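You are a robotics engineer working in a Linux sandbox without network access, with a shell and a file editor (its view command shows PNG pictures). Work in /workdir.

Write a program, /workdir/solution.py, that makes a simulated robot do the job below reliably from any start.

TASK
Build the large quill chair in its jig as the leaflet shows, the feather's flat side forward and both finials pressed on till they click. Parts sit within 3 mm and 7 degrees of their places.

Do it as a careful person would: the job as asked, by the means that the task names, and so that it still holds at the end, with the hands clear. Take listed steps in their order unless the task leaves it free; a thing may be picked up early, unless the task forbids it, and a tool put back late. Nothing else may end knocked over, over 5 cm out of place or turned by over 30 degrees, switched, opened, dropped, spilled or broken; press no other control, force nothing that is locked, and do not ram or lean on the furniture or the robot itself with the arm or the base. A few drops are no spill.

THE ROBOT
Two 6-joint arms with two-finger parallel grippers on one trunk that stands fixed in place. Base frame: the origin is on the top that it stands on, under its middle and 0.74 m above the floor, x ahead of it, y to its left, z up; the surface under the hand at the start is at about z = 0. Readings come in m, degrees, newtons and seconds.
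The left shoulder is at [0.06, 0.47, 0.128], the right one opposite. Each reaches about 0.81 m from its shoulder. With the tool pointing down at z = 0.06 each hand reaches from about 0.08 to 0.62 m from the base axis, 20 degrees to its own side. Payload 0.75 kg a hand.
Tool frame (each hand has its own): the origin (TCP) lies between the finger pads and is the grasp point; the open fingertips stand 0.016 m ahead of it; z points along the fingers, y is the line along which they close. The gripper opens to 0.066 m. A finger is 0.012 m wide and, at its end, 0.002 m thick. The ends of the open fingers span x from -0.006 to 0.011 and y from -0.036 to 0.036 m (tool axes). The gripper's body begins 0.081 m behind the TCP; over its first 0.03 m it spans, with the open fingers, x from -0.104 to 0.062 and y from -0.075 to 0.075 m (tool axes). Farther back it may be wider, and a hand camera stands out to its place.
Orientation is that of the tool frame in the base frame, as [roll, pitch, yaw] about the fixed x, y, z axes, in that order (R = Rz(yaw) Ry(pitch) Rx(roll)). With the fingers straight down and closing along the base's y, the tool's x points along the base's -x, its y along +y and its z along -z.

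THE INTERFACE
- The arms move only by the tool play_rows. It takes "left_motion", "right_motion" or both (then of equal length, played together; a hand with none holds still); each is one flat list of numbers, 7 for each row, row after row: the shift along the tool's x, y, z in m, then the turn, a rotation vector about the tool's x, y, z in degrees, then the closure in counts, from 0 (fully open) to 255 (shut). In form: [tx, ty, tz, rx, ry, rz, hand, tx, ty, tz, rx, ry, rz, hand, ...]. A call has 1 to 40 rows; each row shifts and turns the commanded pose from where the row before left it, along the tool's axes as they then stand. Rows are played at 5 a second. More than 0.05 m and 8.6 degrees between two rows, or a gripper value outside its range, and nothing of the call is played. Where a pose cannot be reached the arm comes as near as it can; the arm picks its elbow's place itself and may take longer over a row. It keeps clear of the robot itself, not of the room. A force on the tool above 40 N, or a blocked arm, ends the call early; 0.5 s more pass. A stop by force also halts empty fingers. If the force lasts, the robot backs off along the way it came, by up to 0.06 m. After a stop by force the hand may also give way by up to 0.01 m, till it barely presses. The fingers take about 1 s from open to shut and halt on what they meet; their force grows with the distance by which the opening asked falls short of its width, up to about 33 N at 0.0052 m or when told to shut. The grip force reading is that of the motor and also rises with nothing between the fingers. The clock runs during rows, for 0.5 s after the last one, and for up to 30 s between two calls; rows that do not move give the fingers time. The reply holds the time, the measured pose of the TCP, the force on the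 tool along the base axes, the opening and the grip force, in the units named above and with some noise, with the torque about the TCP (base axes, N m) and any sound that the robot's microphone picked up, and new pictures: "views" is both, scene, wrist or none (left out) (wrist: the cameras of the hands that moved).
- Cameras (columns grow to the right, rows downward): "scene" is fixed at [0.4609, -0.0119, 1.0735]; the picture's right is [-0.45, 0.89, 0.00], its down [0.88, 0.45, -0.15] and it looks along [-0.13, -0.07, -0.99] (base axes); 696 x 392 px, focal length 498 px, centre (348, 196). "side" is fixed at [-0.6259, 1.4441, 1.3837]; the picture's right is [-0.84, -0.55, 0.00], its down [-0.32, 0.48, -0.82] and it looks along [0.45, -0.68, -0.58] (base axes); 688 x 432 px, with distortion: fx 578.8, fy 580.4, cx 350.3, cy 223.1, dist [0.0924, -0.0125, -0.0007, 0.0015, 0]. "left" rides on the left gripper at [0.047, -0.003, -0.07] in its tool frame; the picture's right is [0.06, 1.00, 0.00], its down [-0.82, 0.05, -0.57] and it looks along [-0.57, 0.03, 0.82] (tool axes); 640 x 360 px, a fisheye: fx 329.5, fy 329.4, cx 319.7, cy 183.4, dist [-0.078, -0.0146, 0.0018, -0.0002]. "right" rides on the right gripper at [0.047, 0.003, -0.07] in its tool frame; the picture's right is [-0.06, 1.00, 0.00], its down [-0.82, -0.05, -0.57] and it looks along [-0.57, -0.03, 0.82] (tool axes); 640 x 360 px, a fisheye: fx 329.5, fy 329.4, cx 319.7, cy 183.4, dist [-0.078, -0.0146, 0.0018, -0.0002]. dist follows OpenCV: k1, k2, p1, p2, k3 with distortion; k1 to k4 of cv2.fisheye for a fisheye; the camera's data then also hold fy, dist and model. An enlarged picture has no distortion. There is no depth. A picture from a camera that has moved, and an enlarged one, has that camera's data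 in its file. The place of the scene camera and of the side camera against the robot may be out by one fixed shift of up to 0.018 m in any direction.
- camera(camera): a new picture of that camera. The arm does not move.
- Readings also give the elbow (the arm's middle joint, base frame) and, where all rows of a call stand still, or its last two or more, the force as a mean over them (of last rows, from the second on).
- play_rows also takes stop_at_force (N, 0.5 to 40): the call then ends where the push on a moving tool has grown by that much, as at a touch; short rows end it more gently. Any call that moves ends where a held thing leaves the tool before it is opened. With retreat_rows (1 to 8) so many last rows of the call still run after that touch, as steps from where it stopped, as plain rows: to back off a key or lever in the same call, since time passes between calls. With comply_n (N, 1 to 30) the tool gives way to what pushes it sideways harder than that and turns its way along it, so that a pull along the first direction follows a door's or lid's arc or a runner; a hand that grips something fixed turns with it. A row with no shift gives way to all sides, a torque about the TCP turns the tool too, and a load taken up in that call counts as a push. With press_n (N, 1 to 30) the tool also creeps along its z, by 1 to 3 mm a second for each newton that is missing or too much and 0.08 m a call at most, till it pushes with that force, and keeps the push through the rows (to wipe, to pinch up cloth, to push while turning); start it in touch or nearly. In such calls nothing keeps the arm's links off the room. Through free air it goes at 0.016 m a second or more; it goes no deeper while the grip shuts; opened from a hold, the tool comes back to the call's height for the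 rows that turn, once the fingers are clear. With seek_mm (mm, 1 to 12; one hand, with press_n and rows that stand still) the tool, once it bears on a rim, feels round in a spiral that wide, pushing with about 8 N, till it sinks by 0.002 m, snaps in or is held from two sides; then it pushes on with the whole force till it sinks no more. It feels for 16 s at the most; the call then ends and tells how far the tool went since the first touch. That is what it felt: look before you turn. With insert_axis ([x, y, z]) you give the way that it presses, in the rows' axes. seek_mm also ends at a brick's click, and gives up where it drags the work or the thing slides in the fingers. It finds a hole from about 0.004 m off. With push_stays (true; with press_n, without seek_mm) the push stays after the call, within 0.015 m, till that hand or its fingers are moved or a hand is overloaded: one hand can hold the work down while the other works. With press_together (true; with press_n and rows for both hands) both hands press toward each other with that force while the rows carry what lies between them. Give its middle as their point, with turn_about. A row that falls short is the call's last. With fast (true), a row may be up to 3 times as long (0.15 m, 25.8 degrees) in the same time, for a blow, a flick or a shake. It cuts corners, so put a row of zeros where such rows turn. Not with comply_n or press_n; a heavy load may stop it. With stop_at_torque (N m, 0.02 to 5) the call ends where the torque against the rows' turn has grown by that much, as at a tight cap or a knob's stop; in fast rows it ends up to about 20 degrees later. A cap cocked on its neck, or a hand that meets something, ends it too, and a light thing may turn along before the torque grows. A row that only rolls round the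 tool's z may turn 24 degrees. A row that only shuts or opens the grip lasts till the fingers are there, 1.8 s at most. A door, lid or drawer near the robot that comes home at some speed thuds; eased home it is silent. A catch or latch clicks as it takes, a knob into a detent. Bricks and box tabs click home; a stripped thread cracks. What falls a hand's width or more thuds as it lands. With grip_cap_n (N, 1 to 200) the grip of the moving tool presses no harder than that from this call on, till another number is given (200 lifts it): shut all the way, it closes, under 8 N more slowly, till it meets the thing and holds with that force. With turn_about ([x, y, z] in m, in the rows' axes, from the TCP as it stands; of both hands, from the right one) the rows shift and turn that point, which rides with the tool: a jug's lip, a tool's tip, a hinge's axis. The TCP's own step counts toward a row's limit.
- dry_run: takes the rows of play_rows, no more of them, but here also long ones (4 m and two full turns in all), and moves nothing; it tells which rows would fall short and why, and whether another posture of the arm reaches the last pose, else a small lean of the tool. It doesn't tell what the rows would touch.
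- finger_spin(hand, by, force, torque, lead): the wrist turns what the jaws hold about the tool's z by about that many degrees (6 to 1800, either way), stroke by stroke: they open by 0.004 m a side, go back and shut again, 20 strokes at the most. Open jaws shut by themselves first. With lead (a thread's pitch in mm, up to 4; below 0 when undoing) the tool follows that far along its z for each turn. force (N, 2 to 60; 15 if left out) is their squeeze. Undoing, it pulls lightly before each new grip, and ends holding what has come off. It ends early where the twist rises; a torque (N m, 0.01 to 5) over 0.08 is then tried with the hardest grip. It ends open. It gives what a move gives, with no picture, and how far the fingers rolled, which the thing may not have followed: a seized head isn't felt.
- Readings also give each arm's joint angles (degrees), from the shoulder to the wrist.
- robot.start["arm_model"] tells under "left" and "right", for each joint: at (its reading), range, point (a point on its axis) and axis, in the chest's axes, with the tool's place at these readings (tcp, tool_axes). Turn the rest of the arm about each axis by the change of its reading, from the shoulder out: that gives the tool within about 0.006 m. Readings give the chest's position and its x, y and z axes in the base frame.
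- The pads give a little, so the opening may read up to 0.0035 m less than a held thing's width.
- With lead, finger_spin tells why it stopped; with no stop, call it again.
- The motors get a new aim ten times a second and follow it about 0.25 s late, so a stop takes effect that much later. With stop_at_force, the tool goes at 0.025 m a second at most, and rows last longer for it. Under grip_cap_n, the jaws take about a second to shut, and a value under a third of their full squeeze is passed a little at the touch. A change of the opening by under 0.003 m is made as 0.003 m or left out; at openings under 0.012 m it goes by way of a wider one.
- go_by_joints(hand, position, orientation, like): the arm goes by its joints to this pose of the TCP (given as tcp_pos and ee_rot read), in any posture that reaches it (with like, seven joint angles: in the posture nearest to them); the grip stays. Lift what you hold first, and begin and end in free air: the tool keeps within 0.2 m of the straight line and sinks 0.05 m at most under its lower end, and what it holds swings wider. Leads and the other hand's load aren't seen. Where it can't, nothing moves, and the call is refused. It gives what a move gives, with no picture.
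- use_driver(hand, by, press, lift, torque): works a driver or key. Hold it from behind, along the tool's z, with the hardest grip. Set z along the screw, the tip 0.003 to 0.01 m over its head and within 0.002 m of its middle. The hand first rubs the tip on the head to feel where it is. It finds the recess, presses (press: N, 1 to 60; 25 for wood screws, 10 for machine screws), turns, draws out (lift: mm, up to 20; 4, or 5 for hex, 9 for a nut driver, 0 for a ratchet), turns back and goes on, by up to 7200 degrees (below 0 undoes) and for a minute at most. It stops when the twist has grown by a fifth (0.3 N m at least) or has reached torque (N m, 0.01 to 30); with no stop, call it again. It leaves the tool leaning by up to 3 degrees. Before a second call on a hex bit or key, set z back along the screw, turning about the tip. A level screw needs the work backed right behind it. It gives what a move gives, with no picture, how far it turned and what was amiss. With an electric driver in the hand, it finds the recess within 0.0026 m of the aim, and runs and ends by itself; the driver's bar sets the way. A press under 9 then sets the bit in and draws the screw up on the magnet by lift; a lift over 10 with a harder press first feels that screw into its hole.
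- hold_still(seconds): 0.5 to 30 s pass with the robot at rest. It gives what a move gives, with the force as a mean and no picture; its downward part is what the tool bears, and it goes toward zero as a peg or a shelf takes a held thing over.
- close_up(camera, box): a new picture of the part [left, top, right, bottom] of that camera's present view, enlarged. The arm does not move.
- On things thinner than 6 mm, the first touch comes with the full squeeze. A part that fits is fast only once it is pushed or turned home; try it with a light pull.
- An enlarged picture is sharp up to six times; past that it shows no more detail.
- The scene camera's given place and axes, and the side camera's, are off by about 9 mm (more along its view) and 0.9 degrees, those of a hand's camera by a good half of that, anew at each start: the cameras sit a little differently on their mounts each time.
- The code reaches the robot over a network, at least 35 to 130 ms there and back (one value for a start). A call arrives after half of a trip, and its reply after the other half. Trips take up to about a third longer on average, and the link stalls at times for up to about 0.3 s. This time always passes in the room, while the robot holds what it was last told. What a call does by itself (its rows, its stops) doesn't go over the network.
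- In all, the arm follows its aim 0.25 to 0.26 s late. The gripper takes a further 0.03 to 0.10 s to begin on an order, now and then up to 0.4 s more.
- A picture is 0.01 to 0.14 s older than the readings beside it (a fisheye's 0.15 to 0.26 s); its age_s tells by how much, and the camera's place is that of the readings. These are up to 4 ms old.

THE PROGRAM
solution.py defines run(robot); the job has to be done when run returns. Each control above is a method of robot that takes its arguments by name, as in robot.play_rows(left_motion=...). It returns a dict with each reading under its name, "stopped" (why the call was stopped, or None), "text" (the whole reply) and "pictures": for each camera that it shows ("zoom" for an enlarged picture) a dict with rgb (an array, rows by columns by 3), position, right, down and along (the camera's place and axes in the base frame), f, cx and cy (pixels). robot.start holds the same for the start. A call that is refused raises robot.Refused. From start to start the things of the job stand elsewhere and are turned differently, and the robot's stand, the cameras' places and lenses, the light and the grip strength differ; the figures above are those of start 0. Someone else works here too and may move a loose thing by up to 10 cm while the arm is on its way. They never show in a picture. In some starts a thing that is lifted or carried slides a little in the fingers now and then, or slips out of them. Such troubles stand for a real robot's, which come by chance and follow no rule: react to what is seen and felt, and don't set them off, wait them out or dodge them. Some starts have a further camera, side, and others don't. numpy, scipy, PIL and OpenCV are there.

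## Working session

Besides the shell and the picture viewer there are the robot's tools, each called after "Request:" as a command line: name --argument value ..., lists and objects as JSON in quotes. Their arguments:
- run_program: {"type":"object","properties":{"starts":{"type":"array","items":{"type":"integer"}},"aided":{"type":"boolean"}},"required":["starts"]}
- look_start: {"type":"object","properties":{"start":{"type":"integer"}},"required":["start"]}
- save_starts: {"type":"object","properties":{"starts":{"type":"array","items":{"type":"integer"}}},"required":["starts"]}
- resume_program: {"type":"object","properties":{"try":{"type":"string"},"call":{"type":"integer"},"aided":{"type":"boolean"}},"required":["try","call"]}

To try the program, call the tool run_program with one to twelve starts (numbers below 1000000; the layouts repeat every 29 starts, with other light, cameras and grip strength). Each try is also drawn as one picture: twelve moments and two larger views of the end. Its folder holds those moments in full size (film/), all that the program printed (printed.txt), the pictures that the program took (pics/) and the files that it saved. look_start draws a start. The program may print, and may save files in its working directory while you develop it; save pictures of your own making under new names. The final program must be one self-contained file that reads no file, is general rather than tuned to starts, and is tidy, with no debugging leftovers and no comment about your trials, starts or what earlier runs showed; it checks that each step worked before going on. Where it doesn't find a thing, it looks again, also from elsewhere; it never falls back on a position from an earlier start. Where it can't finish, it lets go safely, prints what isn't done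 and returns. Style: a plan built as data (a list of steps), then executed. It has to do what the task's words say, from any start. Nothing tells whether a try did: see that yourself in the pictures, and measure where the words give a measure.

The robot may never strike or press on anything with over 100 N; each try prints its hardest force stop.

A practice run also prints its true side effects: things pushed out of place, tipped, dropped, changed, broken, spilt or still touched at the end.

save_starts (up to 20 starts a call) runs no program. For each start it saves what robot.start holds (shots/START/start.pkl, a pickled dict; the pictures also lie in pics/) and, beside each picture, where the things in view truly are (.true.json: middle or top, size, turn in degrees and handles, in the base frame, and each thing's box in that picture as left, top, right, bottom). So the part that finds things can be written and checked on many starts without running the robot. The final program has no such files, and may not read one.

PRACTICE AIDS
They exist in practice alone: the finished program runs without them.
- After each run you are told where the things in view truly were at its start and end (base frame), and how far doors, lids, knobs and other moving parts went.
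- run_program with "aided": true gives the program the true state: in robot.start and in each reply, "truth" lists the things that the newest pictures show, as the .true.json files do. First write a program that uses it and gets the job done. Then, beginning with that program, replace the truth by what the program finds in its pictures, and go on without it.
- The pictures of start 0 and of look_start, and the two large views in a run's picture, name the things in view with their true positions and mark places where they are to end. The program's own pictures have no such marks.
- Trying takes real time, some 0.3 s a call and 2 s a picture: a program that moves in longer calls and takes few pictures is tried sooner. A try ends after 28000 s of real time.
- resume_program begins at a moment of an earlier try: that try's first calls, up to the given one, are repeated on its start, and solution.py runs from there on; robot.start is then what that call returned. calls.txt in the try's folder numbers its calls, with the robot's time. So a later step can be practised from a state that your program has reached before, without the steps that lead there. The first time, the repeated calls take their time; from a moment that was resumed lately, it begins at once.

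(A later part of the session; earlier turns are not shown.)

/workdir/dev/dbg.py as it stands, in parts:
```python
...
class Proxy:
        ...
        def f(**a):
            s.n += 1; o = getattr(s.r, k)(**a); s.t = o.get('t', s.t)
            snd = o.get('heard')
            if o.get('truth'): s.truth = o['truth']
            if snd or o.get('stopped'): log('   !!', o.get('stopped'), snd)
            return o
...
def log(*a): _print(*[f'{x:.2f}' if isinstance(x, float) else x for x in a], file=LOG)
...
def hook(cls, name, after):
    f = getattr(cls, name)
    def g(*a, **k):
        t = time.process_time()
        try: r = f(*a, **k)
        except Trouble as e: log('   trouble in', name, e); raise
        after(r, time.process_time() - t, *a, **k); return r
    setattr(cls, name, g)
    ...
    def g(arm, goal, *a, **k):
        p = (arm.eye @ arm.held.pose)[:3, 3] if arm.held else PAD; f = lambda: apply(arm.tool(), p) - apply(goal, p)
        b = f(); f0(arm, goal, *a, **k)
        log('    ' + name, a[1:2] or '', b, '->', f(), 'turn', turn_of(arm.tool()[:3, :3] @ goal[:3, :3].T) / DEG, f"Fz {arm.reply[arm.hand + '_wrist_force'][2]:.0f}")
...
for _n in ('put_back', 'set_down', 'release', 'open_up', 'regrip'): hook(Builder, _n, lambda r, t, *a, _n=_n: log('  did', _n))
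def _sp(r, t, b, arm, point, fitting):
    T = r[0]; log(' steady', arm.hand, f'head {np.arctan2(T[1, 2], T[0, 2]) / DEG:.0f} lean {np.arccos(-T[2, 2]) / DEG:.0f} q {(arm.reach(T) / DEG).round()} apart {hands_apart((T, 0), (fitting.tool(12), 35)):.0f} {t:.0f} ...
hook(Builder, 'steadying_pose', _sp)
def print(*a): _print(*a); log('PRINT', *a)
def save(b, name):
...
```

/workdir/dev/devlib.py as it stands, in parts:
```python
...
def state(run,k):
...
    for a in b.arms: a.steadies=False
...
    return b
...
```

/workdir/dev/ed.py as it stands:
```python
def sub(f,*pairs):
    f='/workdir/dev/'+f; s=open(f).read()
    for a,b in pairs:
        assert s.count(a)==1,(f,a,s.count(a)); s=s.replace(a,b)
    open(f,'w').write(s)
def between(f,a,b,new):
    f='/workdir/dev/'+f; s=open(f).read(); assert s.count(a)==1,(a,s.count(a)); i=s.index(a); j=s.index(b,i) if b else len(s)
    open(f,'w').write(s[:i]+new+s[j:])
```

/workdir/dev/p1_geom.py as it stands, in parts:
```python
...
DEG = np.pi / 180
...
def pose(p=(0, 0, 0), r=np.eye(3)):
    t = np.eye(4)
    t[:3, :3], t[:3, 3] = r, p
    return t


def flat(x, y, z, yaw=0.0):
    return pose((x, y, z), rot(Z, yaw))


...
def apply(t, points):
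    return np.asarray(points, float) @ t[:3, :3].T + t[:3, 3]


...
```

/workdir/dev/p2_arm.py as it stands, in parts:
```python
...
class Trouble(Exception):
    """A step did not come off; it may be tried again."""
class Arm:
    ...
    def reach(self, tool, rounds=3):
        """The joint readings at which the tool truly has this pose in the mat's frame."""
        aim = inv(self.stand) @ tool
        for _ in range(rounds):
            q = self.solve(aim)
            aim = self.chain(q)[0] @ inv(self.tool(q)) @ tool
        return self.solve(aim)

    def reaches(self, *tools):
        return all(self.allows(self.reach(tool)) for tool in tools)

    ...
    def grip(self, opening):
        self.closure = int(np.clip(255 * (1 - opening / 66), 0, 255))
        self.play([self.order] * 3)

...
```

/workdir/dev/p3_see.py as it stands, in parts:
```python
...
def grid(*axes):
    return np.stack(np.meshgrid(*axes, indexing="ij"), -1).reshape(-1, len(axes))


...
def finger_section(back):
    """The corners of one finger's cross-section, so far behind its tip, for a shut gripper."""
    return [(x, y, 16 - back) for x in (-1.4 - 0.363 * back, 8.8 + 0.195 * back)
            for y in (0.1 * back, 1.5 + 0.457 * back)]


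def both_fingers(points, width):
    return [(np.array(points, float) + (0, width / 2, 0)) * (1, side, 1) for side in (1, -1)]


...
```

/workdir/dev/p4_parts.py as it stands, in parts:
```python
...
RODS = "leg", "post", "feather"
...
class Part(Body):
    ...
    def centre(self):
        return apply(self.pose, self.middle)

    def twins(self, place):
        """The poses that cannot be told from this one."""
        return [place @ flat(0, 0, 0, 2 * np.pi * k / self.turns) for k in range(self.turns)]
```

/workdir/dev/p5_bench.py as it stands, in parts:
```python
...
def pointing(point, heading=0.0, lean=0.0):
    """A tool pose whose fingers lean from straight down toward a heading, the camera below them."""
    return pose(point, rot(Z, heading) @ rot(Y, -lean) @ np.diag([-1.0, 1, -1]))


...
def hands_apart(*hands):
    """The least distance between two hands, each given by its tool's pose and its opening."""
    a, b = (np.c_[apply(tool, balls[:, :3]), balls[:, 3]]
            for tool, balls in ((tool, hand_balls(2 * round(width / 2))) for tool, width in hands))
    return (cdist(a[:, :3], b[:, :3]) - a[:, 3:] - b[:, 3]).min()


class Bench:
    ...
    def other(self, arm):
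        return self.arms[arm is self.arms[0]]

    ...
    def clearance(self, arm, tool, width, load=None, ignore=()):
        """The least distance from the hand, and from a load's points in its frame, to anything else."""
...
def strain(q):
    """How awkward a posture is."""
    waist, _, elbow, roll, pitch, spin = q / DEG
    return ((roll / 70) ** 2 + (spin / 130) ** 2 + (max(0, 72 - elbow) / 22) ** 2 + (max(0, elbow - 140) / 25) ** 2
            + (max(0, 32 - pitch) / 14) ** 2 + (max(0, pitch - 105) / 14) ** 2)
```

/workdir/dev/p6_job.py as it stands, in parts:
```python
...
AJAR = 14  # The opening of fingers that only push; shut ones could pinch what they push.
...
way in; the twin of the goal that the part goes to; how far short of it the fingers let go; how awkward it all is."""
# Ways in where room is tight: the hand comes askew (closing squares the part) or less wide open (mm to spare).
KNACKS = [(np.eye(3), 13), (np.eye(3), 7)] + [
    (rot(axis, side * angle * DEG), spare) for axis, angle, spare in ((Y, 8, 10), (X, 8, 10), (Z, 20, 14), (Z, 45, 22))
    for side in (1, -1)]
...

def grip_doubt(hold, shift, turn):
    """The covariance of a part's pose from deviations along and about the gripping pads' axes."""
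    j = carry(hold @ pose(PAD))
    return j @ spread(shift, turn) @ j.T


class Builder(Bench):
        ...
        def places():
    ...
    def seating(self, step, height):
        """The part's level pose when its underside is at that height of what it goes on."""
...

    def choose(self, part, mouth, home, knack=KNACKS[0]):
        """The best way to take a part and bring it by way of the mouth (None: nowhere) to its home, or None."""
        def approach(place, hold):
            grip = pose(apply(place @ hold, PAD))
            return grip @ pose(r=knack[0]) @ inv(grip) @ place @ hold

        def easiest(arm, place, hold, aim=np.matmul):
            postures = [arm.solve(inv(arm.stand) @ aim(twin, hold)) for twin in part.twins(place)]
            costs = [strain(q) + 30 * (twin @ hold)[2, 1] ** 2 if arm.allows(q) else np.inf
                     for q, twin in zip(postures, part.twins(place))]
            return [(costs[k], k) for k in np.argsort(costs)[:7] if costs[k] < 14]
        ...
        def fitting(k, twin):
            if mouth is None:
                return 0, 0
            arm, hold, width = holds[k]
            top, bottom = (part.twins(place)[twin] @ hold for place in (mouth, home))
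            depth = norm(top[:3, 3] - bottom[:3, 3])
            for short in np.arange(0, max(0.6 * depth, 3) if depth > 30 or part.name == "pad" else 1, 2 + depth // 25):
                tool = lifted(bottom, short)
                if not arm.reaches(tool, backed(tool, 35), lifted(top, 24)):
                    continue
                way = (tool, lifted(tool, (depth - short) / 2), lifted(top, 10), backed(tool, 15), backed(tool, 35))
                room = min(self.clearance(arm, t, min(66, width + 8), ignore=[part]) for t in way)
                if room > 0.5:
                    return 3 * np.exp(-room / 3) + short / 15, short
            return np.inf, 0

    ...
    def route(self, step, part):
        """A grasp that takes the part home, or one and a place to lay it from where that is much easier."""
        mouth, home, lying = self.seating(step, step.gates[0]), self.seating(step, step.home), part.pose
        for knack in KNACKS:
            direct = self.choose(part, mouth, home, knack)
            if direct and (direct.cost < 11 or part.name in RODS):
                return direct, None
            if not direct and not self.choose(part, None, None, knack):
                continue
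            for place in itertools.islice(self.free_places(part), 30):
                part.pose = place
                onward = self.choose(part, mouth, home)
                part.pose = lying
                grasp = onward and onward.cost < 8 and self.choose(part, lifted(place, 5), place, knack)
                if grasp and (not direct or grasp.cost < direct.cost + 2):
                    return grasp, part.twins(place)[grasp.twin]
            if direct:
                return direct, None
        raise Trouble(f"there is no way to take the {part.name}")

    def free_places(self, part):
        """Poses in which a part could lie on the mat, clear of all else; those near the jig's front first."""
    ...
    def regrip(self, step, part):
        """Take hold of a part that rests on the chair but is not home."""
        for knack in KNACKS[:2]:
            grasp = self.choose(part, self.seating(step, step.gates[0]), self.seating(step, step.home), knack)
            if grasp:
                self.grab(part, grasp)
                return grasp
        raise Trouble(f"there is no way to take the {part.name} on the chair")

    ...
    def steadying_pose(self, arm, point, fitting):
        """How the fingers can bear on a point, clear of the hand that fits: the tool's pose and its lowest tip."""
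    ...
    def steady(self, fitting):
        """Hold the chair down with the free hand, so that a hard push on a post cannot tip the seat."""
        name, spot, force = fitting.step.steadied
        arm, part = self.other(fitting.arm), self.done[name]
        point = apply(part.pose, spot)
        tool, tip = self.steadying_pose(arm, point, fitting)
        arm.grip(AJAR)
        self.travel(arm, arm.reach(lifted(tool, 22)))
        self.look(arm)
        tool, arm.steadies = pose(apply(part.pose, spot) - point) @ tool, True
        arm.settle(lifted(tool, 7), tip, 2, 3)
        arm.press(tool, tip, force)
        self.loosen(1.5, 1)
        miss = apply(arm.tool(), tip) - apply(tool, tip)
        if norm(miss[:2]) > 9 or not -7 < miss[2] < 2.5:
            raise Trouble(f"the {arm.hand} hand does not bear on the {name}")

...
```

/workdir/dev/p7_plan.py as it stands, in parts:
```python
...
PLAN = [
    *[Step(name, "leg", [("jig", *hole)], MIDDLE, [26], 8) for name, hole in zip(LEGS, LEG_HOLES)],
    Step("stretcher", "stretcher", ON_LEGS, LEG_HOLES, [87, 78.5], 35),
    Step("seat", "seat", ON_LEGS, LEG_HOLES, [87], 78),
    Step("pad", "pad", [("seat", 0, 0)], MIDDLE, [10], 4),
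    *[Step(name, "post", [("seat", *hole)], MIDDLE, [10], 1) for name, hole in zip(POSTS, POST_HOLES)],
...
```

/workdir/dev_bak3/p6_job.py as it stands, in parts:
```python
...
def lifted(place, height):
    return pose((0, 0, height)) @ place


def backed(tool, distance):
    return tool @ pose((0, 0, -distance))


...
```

```bash
cd /workdir/dev; cat p4_parts.py p2_arm.py
```

```text
# ---------------------------------------------------------------- the kit
# The mat's frame: origin under its middle on the table, x away from the robot, y to the left.
# A part's frame: origin in its underside, z up and x to the chair's back as it is built in.

MAT = 10.0
LEG_HOLES = [(27, -32), (-27, -32), (27, 32), (-27, 32)]
POST_HOLES = [(42, 36), (42, -36)]
VANE = [(3, 33), (10, 36), (14.5, 39.5), (17, 46), (17.8, 55), (17.7, 61), (16.3, 70), (12.5, 76), (9, 79), (0, 82.5),
        (-4, 81), (-8.5, 74.5), (-10.3, 69), (-11.6, 56), (-11.7, 49), (-10.8, 43), (-9, 38.5), (-5, 35)]


def board_shape():
    s = Shape(2.0)
    s.box((-160, -400, -20), (160, 400, MAT), edges=False)
    corners = [(x * 159.7, y * 399.7, MAT + 0.25) for x, y in ((1, 1), (1, -1), (-1, -1), (-1, 1))]
    for a, b in zip(corners, np.roll(corners, 1, 0)):
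        s.line(a, b)
    for x in np.arange(-150, 151, 50) - 0.4:
        s.line((x, -395, MAT + 0.25), (x, 395, MAT + 0.25), ridge=1)
    for y in np.arange(-350, 351, 50) - 0.4:
        s.line((-155, y, MAT + 0.25), (155, y, MAT + 0.25), ridge=1)
    s.box((81, 136, MAT + 0.25), (109, 320, 28))
    s.box((91, -288, MAT + 0.25), (119, -136, 22))
    for front, back, sides in ((-66, 46, (259, 331)), (-60, 40, (143, 187)), (-48, 38, (-190, -150))):
        for y in sides:
            s.box((front, y - 3.95, MAT + 0.25), (back, y + 3.95, 18))
    return s


def room_shape():
    """The table, the walls, the shelf, the leaning leaflet and the cloths beside the mat."""
    s = Shape()
    s.box((-900, -1200, -99), (900, 1200, 0), edges=False)
    s.box((330, -1200, 0), (900, 1200, 900), edges=False)
    s.box((120, -1200, 560), (900, 1200, 900), edges=False)
    for z in range(0, 290, 20):
        s.box((182 + 0.48 * z, -220, z), (330, 305, z + 20), edges=False)
    s.box((-150, 470, 0), (40, 640, 65), edges=False)
    s.box((-60, -580, 0), (160, -490, 30), edges=False)
    return s


def part_shape(kind):
    s = Shape(0.5)
    if kind == "jig":
        s.box((-55, -60, 0.25), (55, 60, 26))
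        for x, y in LEG_HOLES:
            s.hole(x, y, 26, 5.92, 4.74)
    elif kind == "leg":
        s.drum(1, 32.5, 4.48, rims=(0,))
        s.drum(32.5, 35, 7), s.drum(35, 78, 4.48), s.drum(78, 86, 3, rims=(0,)), s.circle((0, 0, 87), 2)
    elif kind == "post":
        s.drum(1, 9, 3, rims=(0,)), s.drum(9, 12, 6.32), s.drum(14, 25.5, 4.48, rims=(0,))
        s.rod((0, 0, 11), (0, 0, 14), 4.8, edges=False)
        s.drum(25.5, 28, 7), s.drum(28, 113, 4.48), s.drum(113, 132, 3, rims=(0,)), s.circle((0, 0, 133), 2)
    elif kind == "stretcher":
        for x, y in LEG_HOLES:
            s.drum(0, 9, 8.87, at=(x, y)), s.hole(x, y, 9, 6.3, 4.84)
        for k in (1, -1):
            s.rod((27 * k, -24, 4.5), (27 * k, 24, 4.5), 4), s.rod((-19, 32 * k, 4.5), (19, 32 * k, 4.5), 4)
    elif kind == "seat":
        s.frame((-41, -48, 0), (51, 48, 10)), s.frame((-22, -22, 0), (22, 22, 10))
        for lo, hi in (((-41, -48), (-22, 48)), ((22, -48), (51, 48)), ((-41, -48), (51, -22)), ((-41, 22), (51, 48))):
            s.box((*lo, 0), (*hi, 10), edges=False)
        for x, y in LEG_HOLES + POST_HOLES:
            s.hole(x, y, 10, 4.2, 3.25)
    elif kind == "pad":
        s.box((-21.2, -21.2, 0), (21.2, 21.2, 7))
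        s.box((-26, -22.5, 9.5), (26, 22.5, 14.5), edges=False)
        s.box((-22.5, -26, 9.5), (22.5, 26, 14.5), edges=False)
        s.box((-22.5, -22.5, 6), (22.5, 22.5, 18), edges=False)
        corners = 22.5 * np.array([(1, 1), (1, -1), (-1, -1), (-1, 1)])
        for a, b in zip(corners, np.roll(corners, 1, 0)):
            s.rod((*a, 9.5), (*b, 9.5), 3.5), s.rod((*a, 14.5), (*b, 14.5), 3.5), s.rod((*a, 9.5), (*a, 14.5), 3.5)
    elif kind == "rail":
        s.box((-8, -46, 0), (8, 46, 9))
        s.hole(0, 0, 9, 4.4, 3.25), s.hole(0, 36, 9, 5.95, 4.8), s.hole(0, -36, 9, 5.95, 4.8)
    elif kind == "crest":
        s.box((-6.5, -46, 0), (6.5, 46, 12))
        s.box((-5, -26, 11), (5, 26, 15), edges=False), s.box((-5, -17, 11), (5, 17, 20), edges=False)
        s.hole(0, 36, 12, 4.1, 3.25), s.hole(0, -36, 12, 4.1, 3.25)
    elif kind == "feather":
        s.drum(1, 9, 3, rims=(0,)), s.drum(9, 23, 4.95, rims=(0,))
        s.box((-0.6, -11.7, 33), (0.6, 17.8, 82.5), edges=False)
        for x, a, b in ((x, a, b) for x in (0.4, -0.4) for a, b in zip(VANE, VANE[1:])):
            s.line((x, *a), (x, *b))
    elif kind == "finial":
        s.drum(0, 8, 6.44), s.circle((0, 0, 0), 4.1)
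        s.balls.append((np.array([0, 0, 12.8]), 7.43))
    return s


# Per kind: how often it looks the same in one turn about z; its colour against the mat's (log of red to
# green, of green to blue and of brightness) with the leeway; and where it may be gripped (point,
# direction of the gripped stretch in degrees, width, leans of the tool in degrees, drawback and, for a
# grip end to end, the tool's roll).
IVORY, MAPLE = ((0.28, 0.13, 0.2), (0.12, 0.12, 0.8)), ((0.29, 0.19, 0.35), (0.1, 0.1, 0.6))
WALNUT, BRASS = ((0.51, 0.2, -0.6), (0.1, 0.12, 0.6)), ((0.5, 0.95, -0.6), (0.17, 0.35, 0.9))
RED = (1.05, -0.1, -0.45), (0.35, 0.25, 0.8)
FLAT, STEEP = range(-40, 51, 10), range(20, 71, 5)
KINDS = {
    "jig": (2, WALNUT, []),
    "leg": (24, IVORY, [((0, 0, z), 0, 9, STEEP, 0) for z in (49, 56, 63)]),
    "post": (24, IVORY, [((0, 0, z), 0, 9, STEEP, 0) for z in (42, 49, 56)]),
    "stretcher": (2, IVORY, [((0, y, 4.5), 0, 8, FLAT, 0) for y in (32, -32)]
                  + [((x, 0, 4.5), 90, 8, FLAT, 0) for x in (27, -27)]),
    "seat": (1, MAPLE, [((x, 0, 6), a, w, FLAT, 0) for x, w in ((-31.5, 19), (36.5, 29)) for a in (90, -90)]
             + [((0, y, 6), a, 26, FLAT, 0) for y in (35, -35) for a in (0, 180)]),
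    "pad": (4, RED, [((0, 0, 13), 0, 52, FLAT, 0)]),
    "rail": (2, MAPLE, [((0, y, 5), 90, 16, FLAT, (y / 10) ** 2) for y in (0, 14, -14, 34, -34)]),
    "crest": (2, WALNUT, [((0, y, 7), 90, 13, FLAT, (y / 10) ** 2) for y in (0, 14, -14, 34, -34)]),
    "feather": (1, BRASS, [((0, 0, 20), a, 10, STEEP[2:], 0) for a in range(-30, 31, 10)]),
    "finial": (24, BRASS, [((0, 0, 12.6), 0, 15, range(30, 91, 10), 0), ((0, 0, 12.6), 0, 15, range(-90, -40, 10), 4)]
               + [((0, 0, 10.1), 0, 20.2, [90], 2, roll) for roll in (90, -90)]),
}
RODS = "leg", "post", "feather"
# How the round parts lie when loose: their tilt in degrees and the height of their origin.
LYING = {"finial": (85, 6.5), "leg": (89, 6), "post": (91, 7), "feather": (90, 5)}


class Part(Body):
    """A part of the kit; its pose is None while it is not known. It has strayed once it may have left its
    first place, is mounted while it rests on the chair, and keeps the pose from which it was taken as its origin."""

    def __init__(self, kind, place=None, cov=None):
        super().__init__(kind, part_shape(kind), place, cov)
        self.turns, self.colour, self.handles = KINDS[kind]
        self.strayed = self.mounted = self.clicked = False
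        self.anchor, self.origin, self.tries, self.mishaps = None, None, 0, 0
        points = np.vstack([self.shape.outline(500 * eye)[0] for eye in (X, Y, Z)]
                           + [grid(*np.linspace(lo, hi, 5).T) for lo, hi in self.shape.boxes])
        self.hull = points[np.unique(np.rint(points / 5), axis=0, return_index=True)[1]]
        lo, hi = points.min(0), points.max(0)
        self.middle = (lo + hi) / 2
        self.radius = np.linalg.norm(self.hull - self.middle, axis=1).max()
        inner = self.middle + grid(*[np.arange(-(n // 3), n // 3 + 1) * 1.5 for n in hi - lo])
        inner = inner[self.shape.gap(inner) < -3.1]
        if kind in ("stretcher", "feather"):
            inner = inner[np.abs(inner[:, :2]).min(1) < 16] if kind == "stretcher" else inner[inner[:, 2] < 23]
        self.cores = inner[np.random.default_rng(0).permutation(len(inner))[:24]]
        tilt, height = LYING.get(kind, (0, 0))
        self.rest = pose((0, 0, height) - rot(Y, tilt * DEG) @ self.middle * (1, 1, 0), rot(Y, tilt * DEG))

    def centre(self):
        return apply(self.pose, self.middle)

    def twins(self, place):
        """The poses that cannot be told from this one."""
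        return [place @ flat(0, 0, 0, 2 * np.pi * k / self.turns) for k in range(self.turns)]


# ---------------------------------------------------------------- the arms

class Trouble(Exception):
    """A step did not come off; it may be tried again."""


class Arm:
    """One arm: its chain, the errors of that chain as pictures reveal them, and its moves."""

    UPPER, FORE, HAND = np.array([59.55, 0, 300]), 300.0, 199.7
    FLANGE = np.array([[0, 0, 1.0], [0, 1, 0], [-1, 0, 0]])
    LOW, HIGH = np.array([[-170, -95, 24, -150, 12, -171], [170, 66, 174, 150, 122, 171]]) * DEG
    # Deviations of the errors: stand (6), joint zeros (6), sag per N m (6), camera mount (6).
    DOUBT = np.r_[25, 25, 5, 0.015, 0.015, 0.06, [0.04] * 6, 1e-6, 0.003, 0.003, 0.01, 0.01, 1e-6,
                  1, 1, 1, 0.008, 0.008, 0.008]
    MISFIT = spread(0.4, 0.08)
    # Per joint: its stiffness in N m per radian, how far it wiggles beyond its friction, and in which phase.
    STIFFNESS = np.array([43, 265, 240, 20, 110, 10.0])
    WIGGLE, PHASE = np.array([0.12, 0.1, 0.1, 0.17, 0.2, 0.15]) * DEG, np.array([0, 1, 3, 0, 1, 2]) * np.pi / 2

    def __init__(self, robot, hand):
        self.robot, self.hand = robot, hand
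        start = robot.start
        self.shoulder = 1000 * (np.array(start["chest position"]) + start["arm_model"][hand]["point"][1])
        self.lens = start["pictures"][hand]
        self.side = np.sign(self.shoulder[1])
        self.stand, self.errors, self.sights = np.eye(4), np.zeros(24), []
        self.error_cov, self.last_sight = np.diag(self.DOUBT ** 2), None
        self.closure, self.held, self.order, self.white = 0, None, None, None
        self.slack, self.creeps, self.snapped, self.steadies = np.zeros(6), 0, False, False
        self.lag, self.lag_cov = np.zeros((6, 2)), np.tile(np.diag([0.15, 0.08]) ** 2, (6, 1, 1))
        self.take(start)
        self.mount = inv(self.read) @ camera_of(self.lens)
        self.eye = self.mount

    def take(self, reply):
        turn = Rotation.from_euler("xyz", reply[self.hand + "_ee_rot"], degrees=True).as_matrix()
        self.read = pose(1000 * np.array(reply[self.hand + "_tcp_pos"]), turn)
        self.q = self.solve(self.read)
        self.width = 1000 * reply[self.hand + "_width"]
        self.reply = reply

    def call(self, control, **arguments):
        try:
            reply = getattr(self.robot, control)(**arguments)
        except self.robot.Refused as refusal:
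            raise Trouble(f"the {self.hand} arm refused: {refusal}") from refusal
        self.snapped |= any(word in str(reply.get("heard")) for word in ("snap", "click"))
        return reply

    def chain(self, q):
        """The tool's pose, the joints' axes and a point on each, in the robot's base frame."""
        waist = rot(Z, q[0])
        elbow = self.shoulder + waist @ rot(Y, q[1]) @ self.UPPER
        fore = waist @ rot(Y, q[1] + q[2] - np.pi / 2)
        wrist = elbow + fore[:, 0] * self.FORE
        rolled = fore @ rot(X, q[3])
        end = rolled @ rot(Y, q[4]) @ rot(X, q[5])
        axes = np.array([Z, waist[:, 1], waist[:, 1], fore[:, 0], rolled[:, 1], end[:, 0]])
        pivots = np.array([self.shoulder, self.shoulder, elbow, wrist, wrist, wrist])
        return pose(wrist + end[:, 0] * self.HAND, end @ self.FLANGE), axes, pivots

    def solve(self, tool):
        """The joint angles for a tool pose in the base frame; the arm is stretched if it is too far."""
        w = tool[:3, 3] - tool[:3, 2] * self.HAND - self.shoulder
        far, upper = norm(w), norm(self.UPPER)
        rise, waist = np.arctan2(w[2], np.hypot(w[0], w[1])), np.arctan2(w[1], w[0])
        a, b = (np.arccos(np.clip((u * u + far * far - v * v) / (2 * u * far), -1, 1))
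                for u, v in ((upper, self.FORE), (self.FORE, upper)))
        lift = np.arctan2(self.UPPER[2], self.UPPER[0]) - rise - a
        m = (rot(Z, waist) @ rot(Y, b - rise)).T @ tool[:3, :3] @ self.FLANGE.T
        return np.array([waist, lift, b - rise - lift + np.pi / 2, np.arctan2(m[1, 0], -m[2, 0]),
                         np.arccos(np.clip(m[0, 0], -1, 1)), np.arctan2(m[0, 1], m[0, 2])])

    def load(self, q):
        """The torque of the arm's weight on each joint, in N m."""
        tool, axes, p = self.chain(q)
        torque = np.zeros(6)
        for mass, centre, n in ((0.8, 0.3 * p[1] + 0.7 * p[2], 2), (0.75, 0.45 * p[2] + 0.55 * p[3], 3),
                                (0.85, p[3] + 90 * tool[:3, 2], 6)):
            arm = centre - p[:n]
            torque[:n] += 0.00981 * mass * (axes[:n, 1] * arm[:, 0] - axes[:n, 0] * arm[:, 1])
        return torque

    # ------------------------------------------------------------ where the hand truly is

    def predict(self, q, slopes=False):
        """The camera's pose in the mat's frame by the fitted errors, and how it changes with them."""
        e, load = self.errors, self.load(q)
        tool, axes, pivots = self.chain(q + e[6:12] + e[12:18] * load)
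        camera = tool @ self.eye @ from_twist(e[18:])
        place = self.stand @ from_twist(e[:6]) @ camera
        if not slopes:
            return place
        r = camera[:3, :3]
        joints = np.vstack([(np.cross(axes, camera[:3, 3] - pivots) @ r).T, (axes @ r).T])
        return place, np.hstack([carry(inv(camera)), joints, joints * load, np.eye(6)])

    def learn(self, q, place, info, pull):
        """Refit the errors with one more sight: a camera pose, its information and its gradient."""
        soften = np.linalg.inv(np.eye(6) + info @ self.MISFIT)
        self.sights.append((q, place, soften @ info, soften @ pull))
        for turn in range(4 if len(self.sights) < 8 else 1):
            h, g = np.diag(self.DOUBT ** -2.0), -self.errors / self.DOUBT ** 2
            for at, seen, weight, bias in self.sights[-70:] + self.sights[:-70][:12]:
                guess, j = self.predict(at, True)
                miss = to_twist(inv(guess) @ seen)
                trust = 1.0 if seen is place and not turn else 1 / (1 + miss @ weight @ miss / 30)
                h += trust * j.T @ weight @ j
                g += trust * j.T @ (weight @ miss + bias)
            self.errors = self.errors + np.linalg.solve(h, g)
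        self.error_cov = np.linalg.inv(h)

    def camera(self, q=None):
        """The camera's pose; near the latest sight it includes what the fitted errors leave over."""
        q = self.q if q is None else q
        place = self.predict(q)
        if self.last_sight is not None:
            at, rest = self.last_sight
            place = place @ from_twist(rest * np.exp(-np.sum((q - at) ** 2) / 0.25))
        return place

    def tool(self, q=None):
        return self.camera(q) @ inv(self.eye)

    def reach(self, tool, rounds=3):
        """The joint readings at which the tool truly has this pose in the mat's frame."""
        aim = inv(self.stand) @ tool
        for _ in range(rounds):
            q = self.solve(aim)
            aim = self.chain(q)[0] @ inv(self.tool(q)) @ tool
        return self.solve(aim)

    def reaches(self, *tools):
        return all(self.allows(self.reach(tool)) for tool in tools)

    def allows(self, q, margin=0.0):
        return (q > self.LOW - margin).all() and (q < self.HIGH + margin).all()

    # ------------------------------------------------------------ moving

    def lead(self, q, heading):
        """How far the order has to lie beyond q against weight, and against friction for joints on the move."""
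        load = self.load(q)
        weight = np.array([0, -0.25 - 0.093 * load[1], -0.16 * load[2], 0, -0.1, 0])
        friction = np.array([0.15, 0.55 + 0.043 * load[1], 0.13 * load[2], 0.15, 0.23, 0.18])
        return (weight + self.lag[:, 0] + heading * np.abs(friction + self.lag[:, 1])) * DEG

    def note_lag(self, q, heading, travelled):
        """Correct the leads by how far from q the joints that moved came to rest."""
        for j in np.flatnonzero(heading):
            far, h = min(1.0, travelled[j] / (10 * DEG)), np.array([1, heading[j]])
            cov = self.lag_cov[j] + np.diag([0.02 ** 2 + far * 0.06 ** 2, far * 0.02 ** 2])
            gain = cov @ h / (h @ cov @ h + 0.17 ** 2)
            self.lag[j] += gain * np.clip((q[j] - self.q[j]) / DEG, -0.7, 0.7)
            self.lag_cov[j] = cov - np.outer(gain, h @ cov)

    def jump(self, q):
        """Go by the robot's own planning, which also leaves the ordered pose known."""
        tool = self.chain(q)[0]
        self.take(self.call(
            "go_by_joints", hand=self.hand, position=(tool[:3, 3] / 1000).tolist(),
            orientation=Rotation.from_matrix(tool[:3, :3]).as_euler("xyz", degrees=True).tolist()))
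        self.order = q

    def play(self, orders):
        """Play one row for each set of ordered joint angles."""
        for i in range(0, len(orders), 40):
            tools = [self.chain(q)[0] for q in [self.order] + orders[i:i + 40]]
            steps = [to_twist(inv(a) @ b) for a, b in zip(tools, tools[1:])]
            rows = [float(v) for s in steps for v in (*s[:3] / 1000, *s[3:] / DEG, self.closure)]
            self.take(self.call("play_rows", **{self.hand + "_motion": rows}))
            self.order = orders[i:i + 40][-1]
            if self.reply["stopped"]:
                self.order = self.q + self.lead(self.q, 0)
                raise Trouble(f"the {self.hand} arm stopped: {self.reply['stopped']}")

    def follow(self, path, pace=30.0, free=True):
        """Bring the joint readings along a path, by at most pace mm a row. In free air the leads are learnt."""
        orders, at, heading = [self.order], self.q, np.zeros(6)
        for q in path:
            moves = np.abs(q - at) > 0.025 * DEG
            heading, at = np.where(moves, np.sign(q - at), heading), np.where(moves, q, at)
            orders.append(np.where(heading, q + self.lead(q, heading), self.order))
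        travelled = np.abs(at - self.q)
        self.play(self.timed(orders, pace) + [orders[-1]] * 2 + [at + self.lead(at, 0)])
        if free:
            self.note_lag(path[-1], heading, travelled)
        if travelled.max() > 8 * DEG:
            self.slack, self.creeps = np.zeros(6), 0

    def joints(self, start, goal, count):
        """Joint readings for so many steps along the straight line between two poses in the mat's frame."""
        shift, turn = (goal - start)[:3, 3], turn_of(goal[:3, :3] @ start[:3, :3].T)
        path = [self.reach(pose(start[:3, 3] + k * shift, Rotation.from_rotvec(k * turn).as_matrix() @ start[:3, :3]))
                for k in np.arange(1, count + 1) / count]
        if not all(self.allows(q, 3 * DEG) for q in path):
            raise Trouble(f"the {self.hand} arm does not reach")
        return path

    def glide(self, *goals, pace=20.0, free=True):
        """Move the tool along straight lines through poses in the mat's frame."""
        legs = zip((self.tool(),) + goals, goals)
        self.follow([q for a, b in legs for q in self.joints(a, b, 2 + int(norm((b - a)[:3, 3]) / 6))], pace, free)

    def wiggle(self, orders):
        """Play orders with a wiggle that dies away at the end; it frees the joints of their friction."""
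        size, orders = self.lead(self.q, 1) - self.lead(self.q, 0) + self.WIGGLE, orders + orders[-1:] * 6
        self.play([order + size * np.sin(k * np.pi / 2 + self.PHASE) * min(1, (len(orders) + 6 - k) / 12)
                   for k, order in enumerate(orders)] + orders[-1:])

    def line(self, goal, pace):
        """Orders for a short straight move from where the tool is."""
        start, lead = self.tool(), self.lead(self.q, 0) + self.slack
        return [q + lead for q in self.joints(start, goal, max(4, int(norm((goal - start)[:3, 3]) / pace)))]

    def creep(self, goal, pace=3.0, free=True):
        """Make a fine move. In free air, what the joints fall short by is made up for from then on."""
        self.wiggle(self.line(goal, pace))
        if free:
            self.creeps += 1
            self.slack += np.clip(self.reach(goal) - self.q, -DEG, DEG) * max(0.4, 1 / (self.creeps + 0.3))

    def settle(self, goal, point, aside, above):
        """Bring a point (tool's frame) to where it is at the goal, within so much aside and above or below."""
        for more in (1, 1, 1.15, 1.3):
            miss = apply(self.tool(), point) - apply(goal, point)
            if norm(miss[:2]) < aside * more and abs(miss[2]) < above * more:
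                break
            self.creep(goal)

    def press(self, goal, point, force, keep=1.0, pace=1.5):
        """Go to the goal and push the point (tool's frame) straight down with a force, of which a share is
        kept up. The joints are ordered on by what that force bends them, so it does not slant."""
        tool, axes, pivots = self.chain(self.reach(goal))
        levers = np.cross(axes, apply(tool, point) - pivots)[:, 2] / 1000
        bend = -levers / self.STIFFNESS
        bend *= max(force, min(1.8 * force, 0.0014 * force / -(bend @ levers)))
        orders = self.line(goal, pace)
        shares = np.r_[np.linspace(0, 1, 8 + int(force / 3))[1:], [1, 1, 1, (1 + keep) / 2, keep] if keep < 1 else []]
        self.wiggle(orders + [orders[-1] + share * bend for share in shares])

    def timed(self, orders, pace):
        """Rows along a line of orders that start and end gently."""
        fine = np.vstack([np.linspace(a, b, 2 + int(np.abs(b - a).max() / (3 * DEG)))[1:]
                          for a, b in zip(orders, orders[1:])])
        fine = np.vstack([orders[0], fine])
        tools = [self.chain(q)[0] for q in fine]
        steps = np.array([to_twist(inv(a) @ b) for a, b in zip(tools, tools[1:])])
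        cost = np.maximum.reduce([np.linalg.norm(steps[:, :3], axis=1) / pace,
                                  np.linalg.norm(steps[:, 3:], axis=1) / (min(7.5, 0.4 * pace) * DEG),
                                  np.abs(np.diff(fine, axis=0)).max(1) / (10 * DEG)])
        done = np.r_[0, np.cumsum(cost + 1e-9)]
        n = int(done[-1]) + (3 if done[-1] > 2 else 1)
        speed = np.minimum(1, 0.34 * np.minimum(np.arange(n) + 1, n - np.arange(n)))
        speed = speed if n > 4 else np.ones(n)
        marks = np.cumsum(speed) / speed.sum() * done[-1]
        return [np.array([np.interp(m, done, fine[:, j]) for j in range(6)]) for m in marks]

    def grip(self, opening):
        self.closure = int(np.clip(255 * (1 - opening / 66), 0, 255))
        self.play([self.order] * 3)

    def picture(self, point=None, size=360):
        """An undistorted picture of a square of the hand camera's view, round a point in the camera's frame."""
        lens, middle = self.lens, np.array([320.0, 180.0])
        if point is not None:
            angle = np.arctan2(np.hypot(*point[:2]), point[2])
            angle *= 1 + np.polyval(np.r_[lens["dist"][::-1], 0], angle ** 2)
            middle = np.array([lens["cx"], lens["cy"]]) + lens["f"] * angle * unit(point[:2])
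        corner = np.clip(middle - size / 2, 0, np.array(lens["rgb"].shape[1::-1]) - size).astype(int)
        box = [int(v) for v in (*corner, *(corner + size))]
        return self.call("close_up", camera=self.hand, box=box)["pictures"]["zoom"]
```

```bash
cd /workdir; rm -rf dev_bak5; cp -r dev dev_bak5; cd dev; cat ed.py; sed -n 300,322p p6_job.py; cat devlib.py | head -50; grep -h " steady" ../runs/04[3-6]*/log.txt; grep -h " choose" ../runs/044*/log.txt | cut -c1-200 | grep -E "12\.6|10\.1"
```

```text
def sub(f,*pairs):
    f='/workdir/dev/'+f; s=open(f).read()
    for a,b in pairs:
        assert s.count(a)==1,(f,a,s.count(a)); s=s.replace(a,b)
    open(f,'w').write(s)
def between(f,a,b,new):
    f='/workdir/dev/'+f; s=open(f).read(); assert s.count(a)==1,(a,s.count(a)); i=s.index(a); j=s.index(b,i) if b else len(s)
    open(f,'w').write(s[:i]+new+s[j:])

    def steadying_pose(self, arm, point, fitting):
        """How the fingers can bear on a point, clear of the hand that fits: the tool's pose and its lowest tip."""
        tips, out = np.vstack(both_fingers(finger_section(0), AJAR)), point - apply(arm.stand, arm.shoulder)
        top, bottom = fitting.tool(fitting.step.gates[0] + 24), fitting.tool(fitting.step.home)
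        best = (np.inf,)
        for turn, lean, roll in grid(range(-30, 46, 15), (45, 55, 65), range(-90, 91, 30)) * DEG:
            tool = pointing((0, 0, 0), np.arctan2(out[1], out[0]) + turn * arm.side, lean) @ flat(0, 0, 0, roll)
            tip = tips[apply(tool, tips)[:, 2].argmin()]
            tool = pose(point - apply(tool, tip)) @ tool
            cost = strain(arm.reach(tool)) + roll ** 2
            if cost < best[0] and arm.reaches(tool):
                way = [backed(lifted(tool, 22), back) for back in (0, 30, 60, 90)]
                room = min(self.clearance(arm, t, AJAR) for t in way) if arm.reaches(*way) else 0
                apart = min(hands_apart((t, AJAR), (other, 35)) for t in way for other in (top, backed(bottom, 35)))
                if room > 10 and apart > 25 and self.clearance(arm, lifted(tool, 4), AJAR) > 1.5:
                    best = min(best, (cost + 20 / room + 100 / apart, tool, tip), key=lambda b: b[0])
        if best[0] == np.inf:
            raise Trouble("there is no way to hold the chair down")
        return best[1:]

    def steady(self, fitting):
        """Hold the chair down with the free hand, so that a hard push on a post cannot tip the seat."""
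import json,glob,pickle,os,sys,time
for _f in sorted(glob.glob('/workdir/dev/p[0-9]*.py')): exec(compile(open(_f).read(),_f,'exec'))
np.set_printoptions(precision=2,suppress=True,linewidth=200)
def loadpic(f):
    c=json.load(open(f[:-3]+'json')); c['rgb']=cv2.imread(f)[...,::-1].copy(); return c
exec(open('/workdir/dev/draw.py').read())
def sheet(ims,n,name='m'):
    ims=list(ims)+[ims[0]*0]*(-len(ims)%n)
    cv2.imwrite(f'/workdir/pics/{name}.png',np.vstack([np.hstack(ims[i:i+n]) for i in range(0,len(ims),n)]))
class _U(pickle.Unpickler):
    def persistent_load(s, n): return globals()[n]
def state(run,k):
    b=_U(open(sorted(glob.glob(f'/workdir/runs/{run}*'))[0]+f'/state_{k}.pkl','rb')).load()[0]
    for a in b.arms: a.steadies=False
    for p in b.parts: p.handles,p.colour=KINDS[p.name][2],KINDS[p.name][1]
    return b
def pics(run,*calls):
    d=sorted(glob.glob(f'/workdir/runs/{run}*'))[0]; C=[int(l.split()[0]) for l in open(d+'/calls.txt') if 'close_up' in l]
    F=sorted(glob.glob(d+'/pics/*_zoom.png'),key=lambda f:int(os.path.basename(f).split('_')[0])); M=dict(zip(C[::-1],F[::-1]))
    return [loadpic(M[c]) for c in calls]
def relook(b,arm,run,calls,width=None,doubted=(),touching=False):
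    views=[View(p) for p in pics(run,*calls)]
    if width is not None: arm.width=width
    arm.q=arm.solve(views[0].given@inv(arm.mount))
    for v in views: block_fingers(v,arm.eye,arm.width)
    print('reg',b.register(arm,views,doubted,touching)); return views
def show(b,arm,views,size=480): return [cv2.resize(draw(v,b.in_sight(v,arm)),(size,size),interpolation=cv2.INTER_AREA) for v in views]
 steady left head -19 lean 65 q [-80.  19. 107.  82.  53. -53.] apart 46 2s
 steady left head -34 lean 55 q [ -72.   10.  113.   73.   31. -123.] apart 58 2s
 steady left head -36 lean 65 q [-79.  36.  77.  78.  40. -33.] apart 47 2s
 steady left head -51 lean 45 q [-72.  35.  67.  24.  38.  -1.] apart 57 1s
 steady left head -29 lean 65 q [-79.  16. 113.  96.  44. -62.] apart 48 2s
 steady left head -44 lean 45 q [-68.  10. 107.  42.  26. -85.] apart 36 2s
 steady left head -44 lean 45 q [-68.  10. 107.  42.  26. -85.] apart 38 2s
 steady left head -18 lean 65 q [-80.  20. 106.  81.  55. -57.] apart 46 2s
 steady left head -48 lean 45 q [-64.   9. 108.  31.  23. -73.] apart 34 1s
 steady left head -37 lean 65 q [-80.  35.  78.  80.  38. -38.] apart 46 2s
 steady left head -52 lean 55 q [-73.  30.  80.  49.  22. -88.] apart 44 2s
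   trouble in steadying_pose there is no way to hold the chair down
 steady left head -36 lean 65 q [-79.  36.  76.  77.  39. -32.] apart 43 2s
 steady left head -51 lean 55 q [-73.  32.  77.  46.  25. -83.] apart 41 2s
 choose left [ 0.  15.5 11.2] head -90 lean 19 q [-69.  58.  36.  -8.  69.  23.] -> head -90 lean 20 q [-49.  27.  54. -13.  84.  42.] short 0.00 cost 10.16 opening 26 1s
 choose right [ 0.  0. 20.] head 11 lean 50 q [ 44.  18. 121. -98.  25. 121.] -> head 10 lean 50 q [ 72.  27.  81. -53.  57.  85.] short 0.00 cost 10.19 opening 23 0s
 choose right [-4.5  0.  12.6] head 62 lean 5 q [ 25.  33.  81.   4.  63. -39.] -> head 0 lean 5 q [ 59.  10. 117.  -6.  50.  61.] short 0.00 cost 7.20 opening 28 1s
```

```bash
cd /workdir/dev; cat > e.py <<'EOF'
from ed import *
sub('p6_job.py',
('''    def choose(self, part, mouth, home, knack=KNACKS[0]):
        """The best way to take a part and bring it by way of the mouth (None: nowhere) to its home, or None."""
''','''    def choose(self, part, mouth, home, knack=KNACKS[0], bearings=None):
        """The best way to take a part and bring it by way of the mouth (None: nowhere) to its home, or None.
        If bearings are given, it has to leave room for one of the other arm's."""
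'''),
('''                if room > 0.5:
                    return 3 * np.exp(-room / 3) + short / 15, short
''','''                if room > 0.5 and (not bearings or best_bearing(bearings[self.other(arm)], top, bottom, 30)):
                    return 3 * np.exp(-room / 3) + short / 15, short
'''),
('''def grip_doubt(hold, shift, turn):''','''def best_bearing(bearings, top, bottom, margin):
    """The best of the bearings that keep clear of a hand which goes down from top to bottom, or None."""
    hand, clear = [(lifted(top, 24), 35), (backed(bottom, 35), 35)], []
    for bearing in bearings:
        apart = min(hands_apart((tool, AJAR), other) for tool in bearing.way for other in hand)
        if apart > margin:
            clear.append(bearing._replace(cost=bearing.cost + 100 / apart))
    return min(clear, key=lambda b: b.cost, default=None)


def grip_doubt(hold, shift, turn):'''),
('''# Ways in where room''','''Bearing = collections.namedtuple("Bearing", "tool tip way cost")
Bearing.__doc__ = """How a hand holds the chair down: its tool's pose, the tip that bears, the way out and how awkward."""
# Ways in where room'''),
('''        for knack in KNACKS[:2]:
            grasp = self.choose(part, self.seating(step, step.gates[0]), self.seating(step, step.home), knack)
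''','''        mouth, home, bearings = self.seating(step, step.gates[0]), self.seating(step, step.home), self.bearings(step)
        for knack in KNACKS[:2]:
            grasp = self.choose(part, mouth, home, knack, bearings)
'''))
between('p6_job.py','        mouth, home, lying = self.seating(step, step.gates[0])','            if direct:\n                return direct, None\n        raise','''        mouth, home, bearings = self.seating(step, step.gates[0]), self.seating(step, step.home), self.bearings(step)

        @functools.lru_cache(None)
        def handy_places():
            lying, handy = part.pose, []
            for part.pose in list(itertools.islice(self.free_places(part), 30)):
                onward = self.choose(part, mouth, home, bearings=bearings)
                handy += [part.pose] if onward and onward.cost < 8 else []
            part.pose = lying
            return handy

        for knack in KNACKS:
            direct = self.choose(part, mouth, home, knack, bearings)
            if direct and (direct.cost < 11 or part.name in RODS):
                return direct, None
            if not direct and not self.choose(part, None, None, knack):
                continue
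            for place in handy_places():
                grasp = self.choose(part, lifted(place, 5), place, knack)
                if grasp and (not direct or grasp.cost < direct.cost + 2):
                    return grasp, part.twins(place)[grasp.twin]
''')
between('p6_job.py','    def steadying_pose(self','        arm.grip(AJAR)','''    def bearings(self, step):
        """For each arm, the ways in which it can hold the chair down during a step; None if the step needs none."""
        if not step.steadied:
            return None
        name, spot, _ = step.steadied
        point, found = apply(self.done[name].pose, spot), {arm: [] for arm in self.arms}
        tips = np.vstack(both_fingers(finger_section(0), AJAR))
        for arm, (turn, lean, roll) in itertools.product(
                self.arms, grid(range(-30, 46, 15), (45, 55, 65), range(-90, 91, 30)) * DEG):
            out = point - apply(arm.stand, arm.shoulder)
            tool = pointing((0, 0, 0), np.arctan2(out[1], out[0]) + turn * arm.side, lean) @ flat(0, 0, 0, roll)
            tip = tips[apply(tool, tips)[:, 2].argmin()]
            tool = pose(point - apply(tool, tip)) @ tool
            way = [backed(lifted(tool, 22), back) for back in (0, 30, 60, 90)]
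            if arm.reaches(tool, *way) and self.clearance(arm, lifted(tool, 4), AJAR) > 1.5:
                room = min(self.clearance(arm, t, AJAR) for t in way)
                if room > 10:
                    found[arm].append(Bearing(tool, tip, way, strain(arm.reach(tool)) + roll ** 2 + 20 / room))
        return found

    def steady(self, fitting):
        """Hold the chair down with the free hand, so that a hard push on a post cannot tip the seat."""
        step, arm = fitting.step, self.other(fitting.arm)
        bearing = best_bearing(self.bearings(step)[arm], fitting.tool(step.gates[0]), fitting.tool(step.home), 22)
        if not bearing:
            raise Trouble("there is no way to hold the chair down")
        (name, spot, force), tool, tip = step.steadied, bearing.tool, bearing.tip
''')
sub('p6_job.py',('''        tool, arm.steadies = pose(apply(part.pose, spot) - point) @ tool, True
''','''        tool, arm.steadies = pose(apply(self.done[name].pose, spot) - apply(tool, tip)) @ tool, True
'''))
s=open('dbg.py').read()
i=s.index('def _sp('); j=s.index('def print(')
s=s[:i]+'''_bb = best_bearing
def best_bearing(bearings, top, bottom, margin):
    r = _bb(bearings, top, bottom, margin)
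    if margin < 25 and r: T = r.tool; log(' steady', f'n {len(bearings)} head {np.arctan2(T[1, 2], T[0, 2]) / DEG:.0f} lean {np.arccos(-T[2, 2]) / DEG:.0f} cost {r.cost:.1f} apart {hands_apart((T, 0), (bottom, 35)):.0f}')
    return r
'''+s[j:]
open('dbg.py','w').write(s)
EOF
python e.py; ls ../runs | tail -12; cat > t11.py <<'EOF'
from devlib import *
for run,k in (('044_start29009',12),('044_start29009',13),('044_start87015',12),('044_start58013',12),('044_start58013',13),('044_start116026',12),('041_start500013',13)):
    try: b=state(run,k)
    except Exception as e: print(run,k,e); continue
    step=PLAN[k]; part=[p for p in b.parts if p.name=='finial'][k-12]
    if part.pose is None: print('nopose'); continue
    t=time.time(); B=b.bearings(step); print(run,k,[len(v) for v in B.values()],f'{time.time()-t:.1f}s',part.centre())
    t=time.time()
    try: g,pl=b.route(step,part)
    except Trouble as e: print(e); continue
    home=b.seating(step,step.home); c=part.twins(home)[g.twin]@g.hold
    print('  ',g.arm.hand,f'cost {g.cost:.1f}',None if pl is None else pl[:3,3],f'head {np.arctan2(c[1,2],c[0,2])/DEG:.0f} lean {np.arccos(-c[2,2])/DEG:.0f}',f'{time.time()-t:.1f}s')
EOF
python t11.py
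```

```text
041_start1022
041_start20031
041_start499997
041_start500013
042_start1022
043_start1022
044_start116026
044_start29009
044_start58013
044_start87015
045_start116026
046_start116026
044_start29009 12 [83, 77] 2.7s [ -21.27 -367.82   16.63]
   right cost 4.5 None head 75 lean 50 12.3s
044_start29009 13 [79, 78] 2.7s [  22.87 -376.27   17.23]
   right cost 4.0 None head 59 lean 50 13.7s
044_start87015 12 [78, 89] 2.8s [  -4.42 -417.37    5.88]
   right cost 8.2 None head 75 lean 60 6.5s
044_start58013 12 [77, 81] 2.6s [ 159.37 -265.65    7.3 ]
there is no way to take the finial
044_start58013 13 [72, 81] 2.9s [ -10.84 -254.57   16.5 ]
   right cost 4.4 None head 60 lean 50 6.4s
044_start116026 12 [86, 85] 3.0s [  -6.63 -303.09   16.81]
   right cost 11.3 [-112.57 -180.     16.5 ] head -0 lean 90 476.9s
041_start500013 13 [75, 79] 2.7s [ 207.69 -245.97    6.79]
   right cost 4.9 None head 61 lean 50 9.8s
```

```bash
cd /workdir/dev; cat > e.py <<'EOF'
from ed import *
between('p6_job.py','def best_bearing(','def grip_doubt','''def clear_bearings(bearings, top, bottom, margin):
    """Those of the bearings that keep a margin from a hand which goes down from top to bottom."""
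    hand = (lifted(top, 24), 35), (backed(bottom, 35), 35)
    return (b for b in bearings if all(hands_apart((tool, AJAR), other) > margin for tool in b.way for other in hand))


''')
sub('p6_job.py',
('(not bearings or best_bearing(bearings[self.other(arm)], top, bottom, 30))','(not bearings or any(clear_bearings(bearings[self.other(arm)], top, bottom, 30)))'),
('''        bearing = best_bearing(self.bearings(step)[arm], fitting.tool(step.gates[0]), fitting.tool(step.home), 22)
        if not bearing:
''','''        top, bottom = fitting.tool(step.gates[0]), fitting.tool(step.home)
        bearing = min(clear_bearings(self.bearings(step)[arm], top, bottom, 22), default=None,
                      key=lambda b: b.cost + 100 / hands_apart((b.way[0], AJAR), (bottom, 35)))
        if not bearing:
'''))
between('p6_job.py','        @functools.lru_cache(None)\n        def handy_places','        for knack in KNACKS:\n            direct','''        lying, places = part.pose, list(itertools.islice(self.free_places(part), 30))

        @functools.lru_cache(None)
        def handy(k):
            part.pose = places[k]
            onward = self.choose(part, mouth, home, bearings=bearings)
            part.pose = lying
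            return onward and onward.cost < 8

''')
sub('p6_job.py',('''            for place in handy_places():
                grasp = self.choose(part, lifted(place, 5), place, knack)
''','''            for k, place in enumerate(places):
                grasp = handy(k) and self.choose(part, lifted(place, 5), place, knack)
'''),('self.bearings(step)\n\n        lying','self.bearings(step)\n        lying'))
s=open('dbg.py').read()
i=s.index('_bb = best'); j=s.index('def print(')
s=s[:i]+'''hook(Builder, 'steady', lambda r, t, b, f: (lambda T: log(' steady', b.other(f.arm).hand, f'head {np.arctan2(T[1, 2], T[0, 2]) / DEG:.0f} lean {np.arccos(-T[2, 2]) / DEG:.0f} apart {hands_apart((T, 14), (f.tool(12), 35)):.0f} {t:.0f}s'))(b.other(f.arm).tool()))
'''+s[j:]
open('dbg.py','w').write(s)
EOF
python e.py; python t11.py; grep -A14 "^== 12" ../runs/044_start58013/log.txt | cut -c1-220 | head -30
```

```text
044_start29009 12 [83, 77] 2.7s [ -21.27 -367.82   16.63]
   right cost 4.5 None head 75 lean 50 3.8s
044_start29009 13 [79, 78] 2.7s [  22.87 -376.27   17.23]
   right cost 4.0 None head 59 lean 50 3.3s
044_start87015 12 [78, 89] 2.8s [  -4.42 -417.37    5.88]
   right cost 8.2 None head 75 lean 60 3.6s
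044_start58013 12 [77, 81] 2.8s [ 159.37 -265.65    7.3 ]
there is no way to take the finial
044_start58013 13 [72, 81] 2.2s [ -10.84 -254.57   16.5 ]
   right cost 4.4 None head 60 lean 50 2.5s
044_start116026 12 [86, 85] 2.2s [  -6.63 -303.09   16.81]
   right cost 11.3 [-112.57 -180.     16.5 ] head -0 lean 90 6.7s
041_start500013 13 [75, 79] 2.1s [ 207.69 -245.97    6.79]
   right cost 4.9 None head 61 lean 50 2.7s
== 12 first finial call 444 t 867 cpu 152
    grip 66 width 66.00
  look#448 r ok  249/279 d [ 0.3 -0.1  0.3] 
   meas inspect finial 0.81/281 d [-0.  0. -0. -0.  0. -0.] at [ 142.6 -272.9   16.7] ax [27.  50.3] yaw 63.5 v81 
 RELAY
 choose right [-4.5  0.  12.6] head 62 lean 5 q [ 25.  33.  81.   4.  63. -39.] -> head 0 lean 5 q [ 59.  10. 117.  -6.  50.  61.] short 0.00 cost 7.20 opening 28 1s
    grip 28 width 27.90
  look#452 r ok  187/221 d [ 0.5  0.2 -0.1] 
   meas grab finial 0.84/297 d [-0.1 -0.1  0.   0.1  0.2 -0. ] at [ 142.6 -272.9   16.8] ax [27.1 50.2] yaw 63.6 v82 
    creep  [ 0.4 -1.1 18.4] -> [1.9 1.5 3.6] turn [ 0.3 -0.4 -0.1] Fz 0
    creep  [ 1.9  1.5 19.1] -> [-0.6 -0.3 -0.5] turn [-0.1  0.2  0.1] Fz 0
    grip 0 width 13.20
  look#458 r ok T 107/116 d [0.7 0.1 0.5] 
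   meas grab finial 0.76/262 d [-0.1  0.1  0.1  0.3 -0.3 -0. ] at [ 143.  -273.    16.9] ax [27.3 50.1] yaw 66.8 v83 
  look#461 r ok  282/308 d [ 0.3 -0.2 -0.2] 
```

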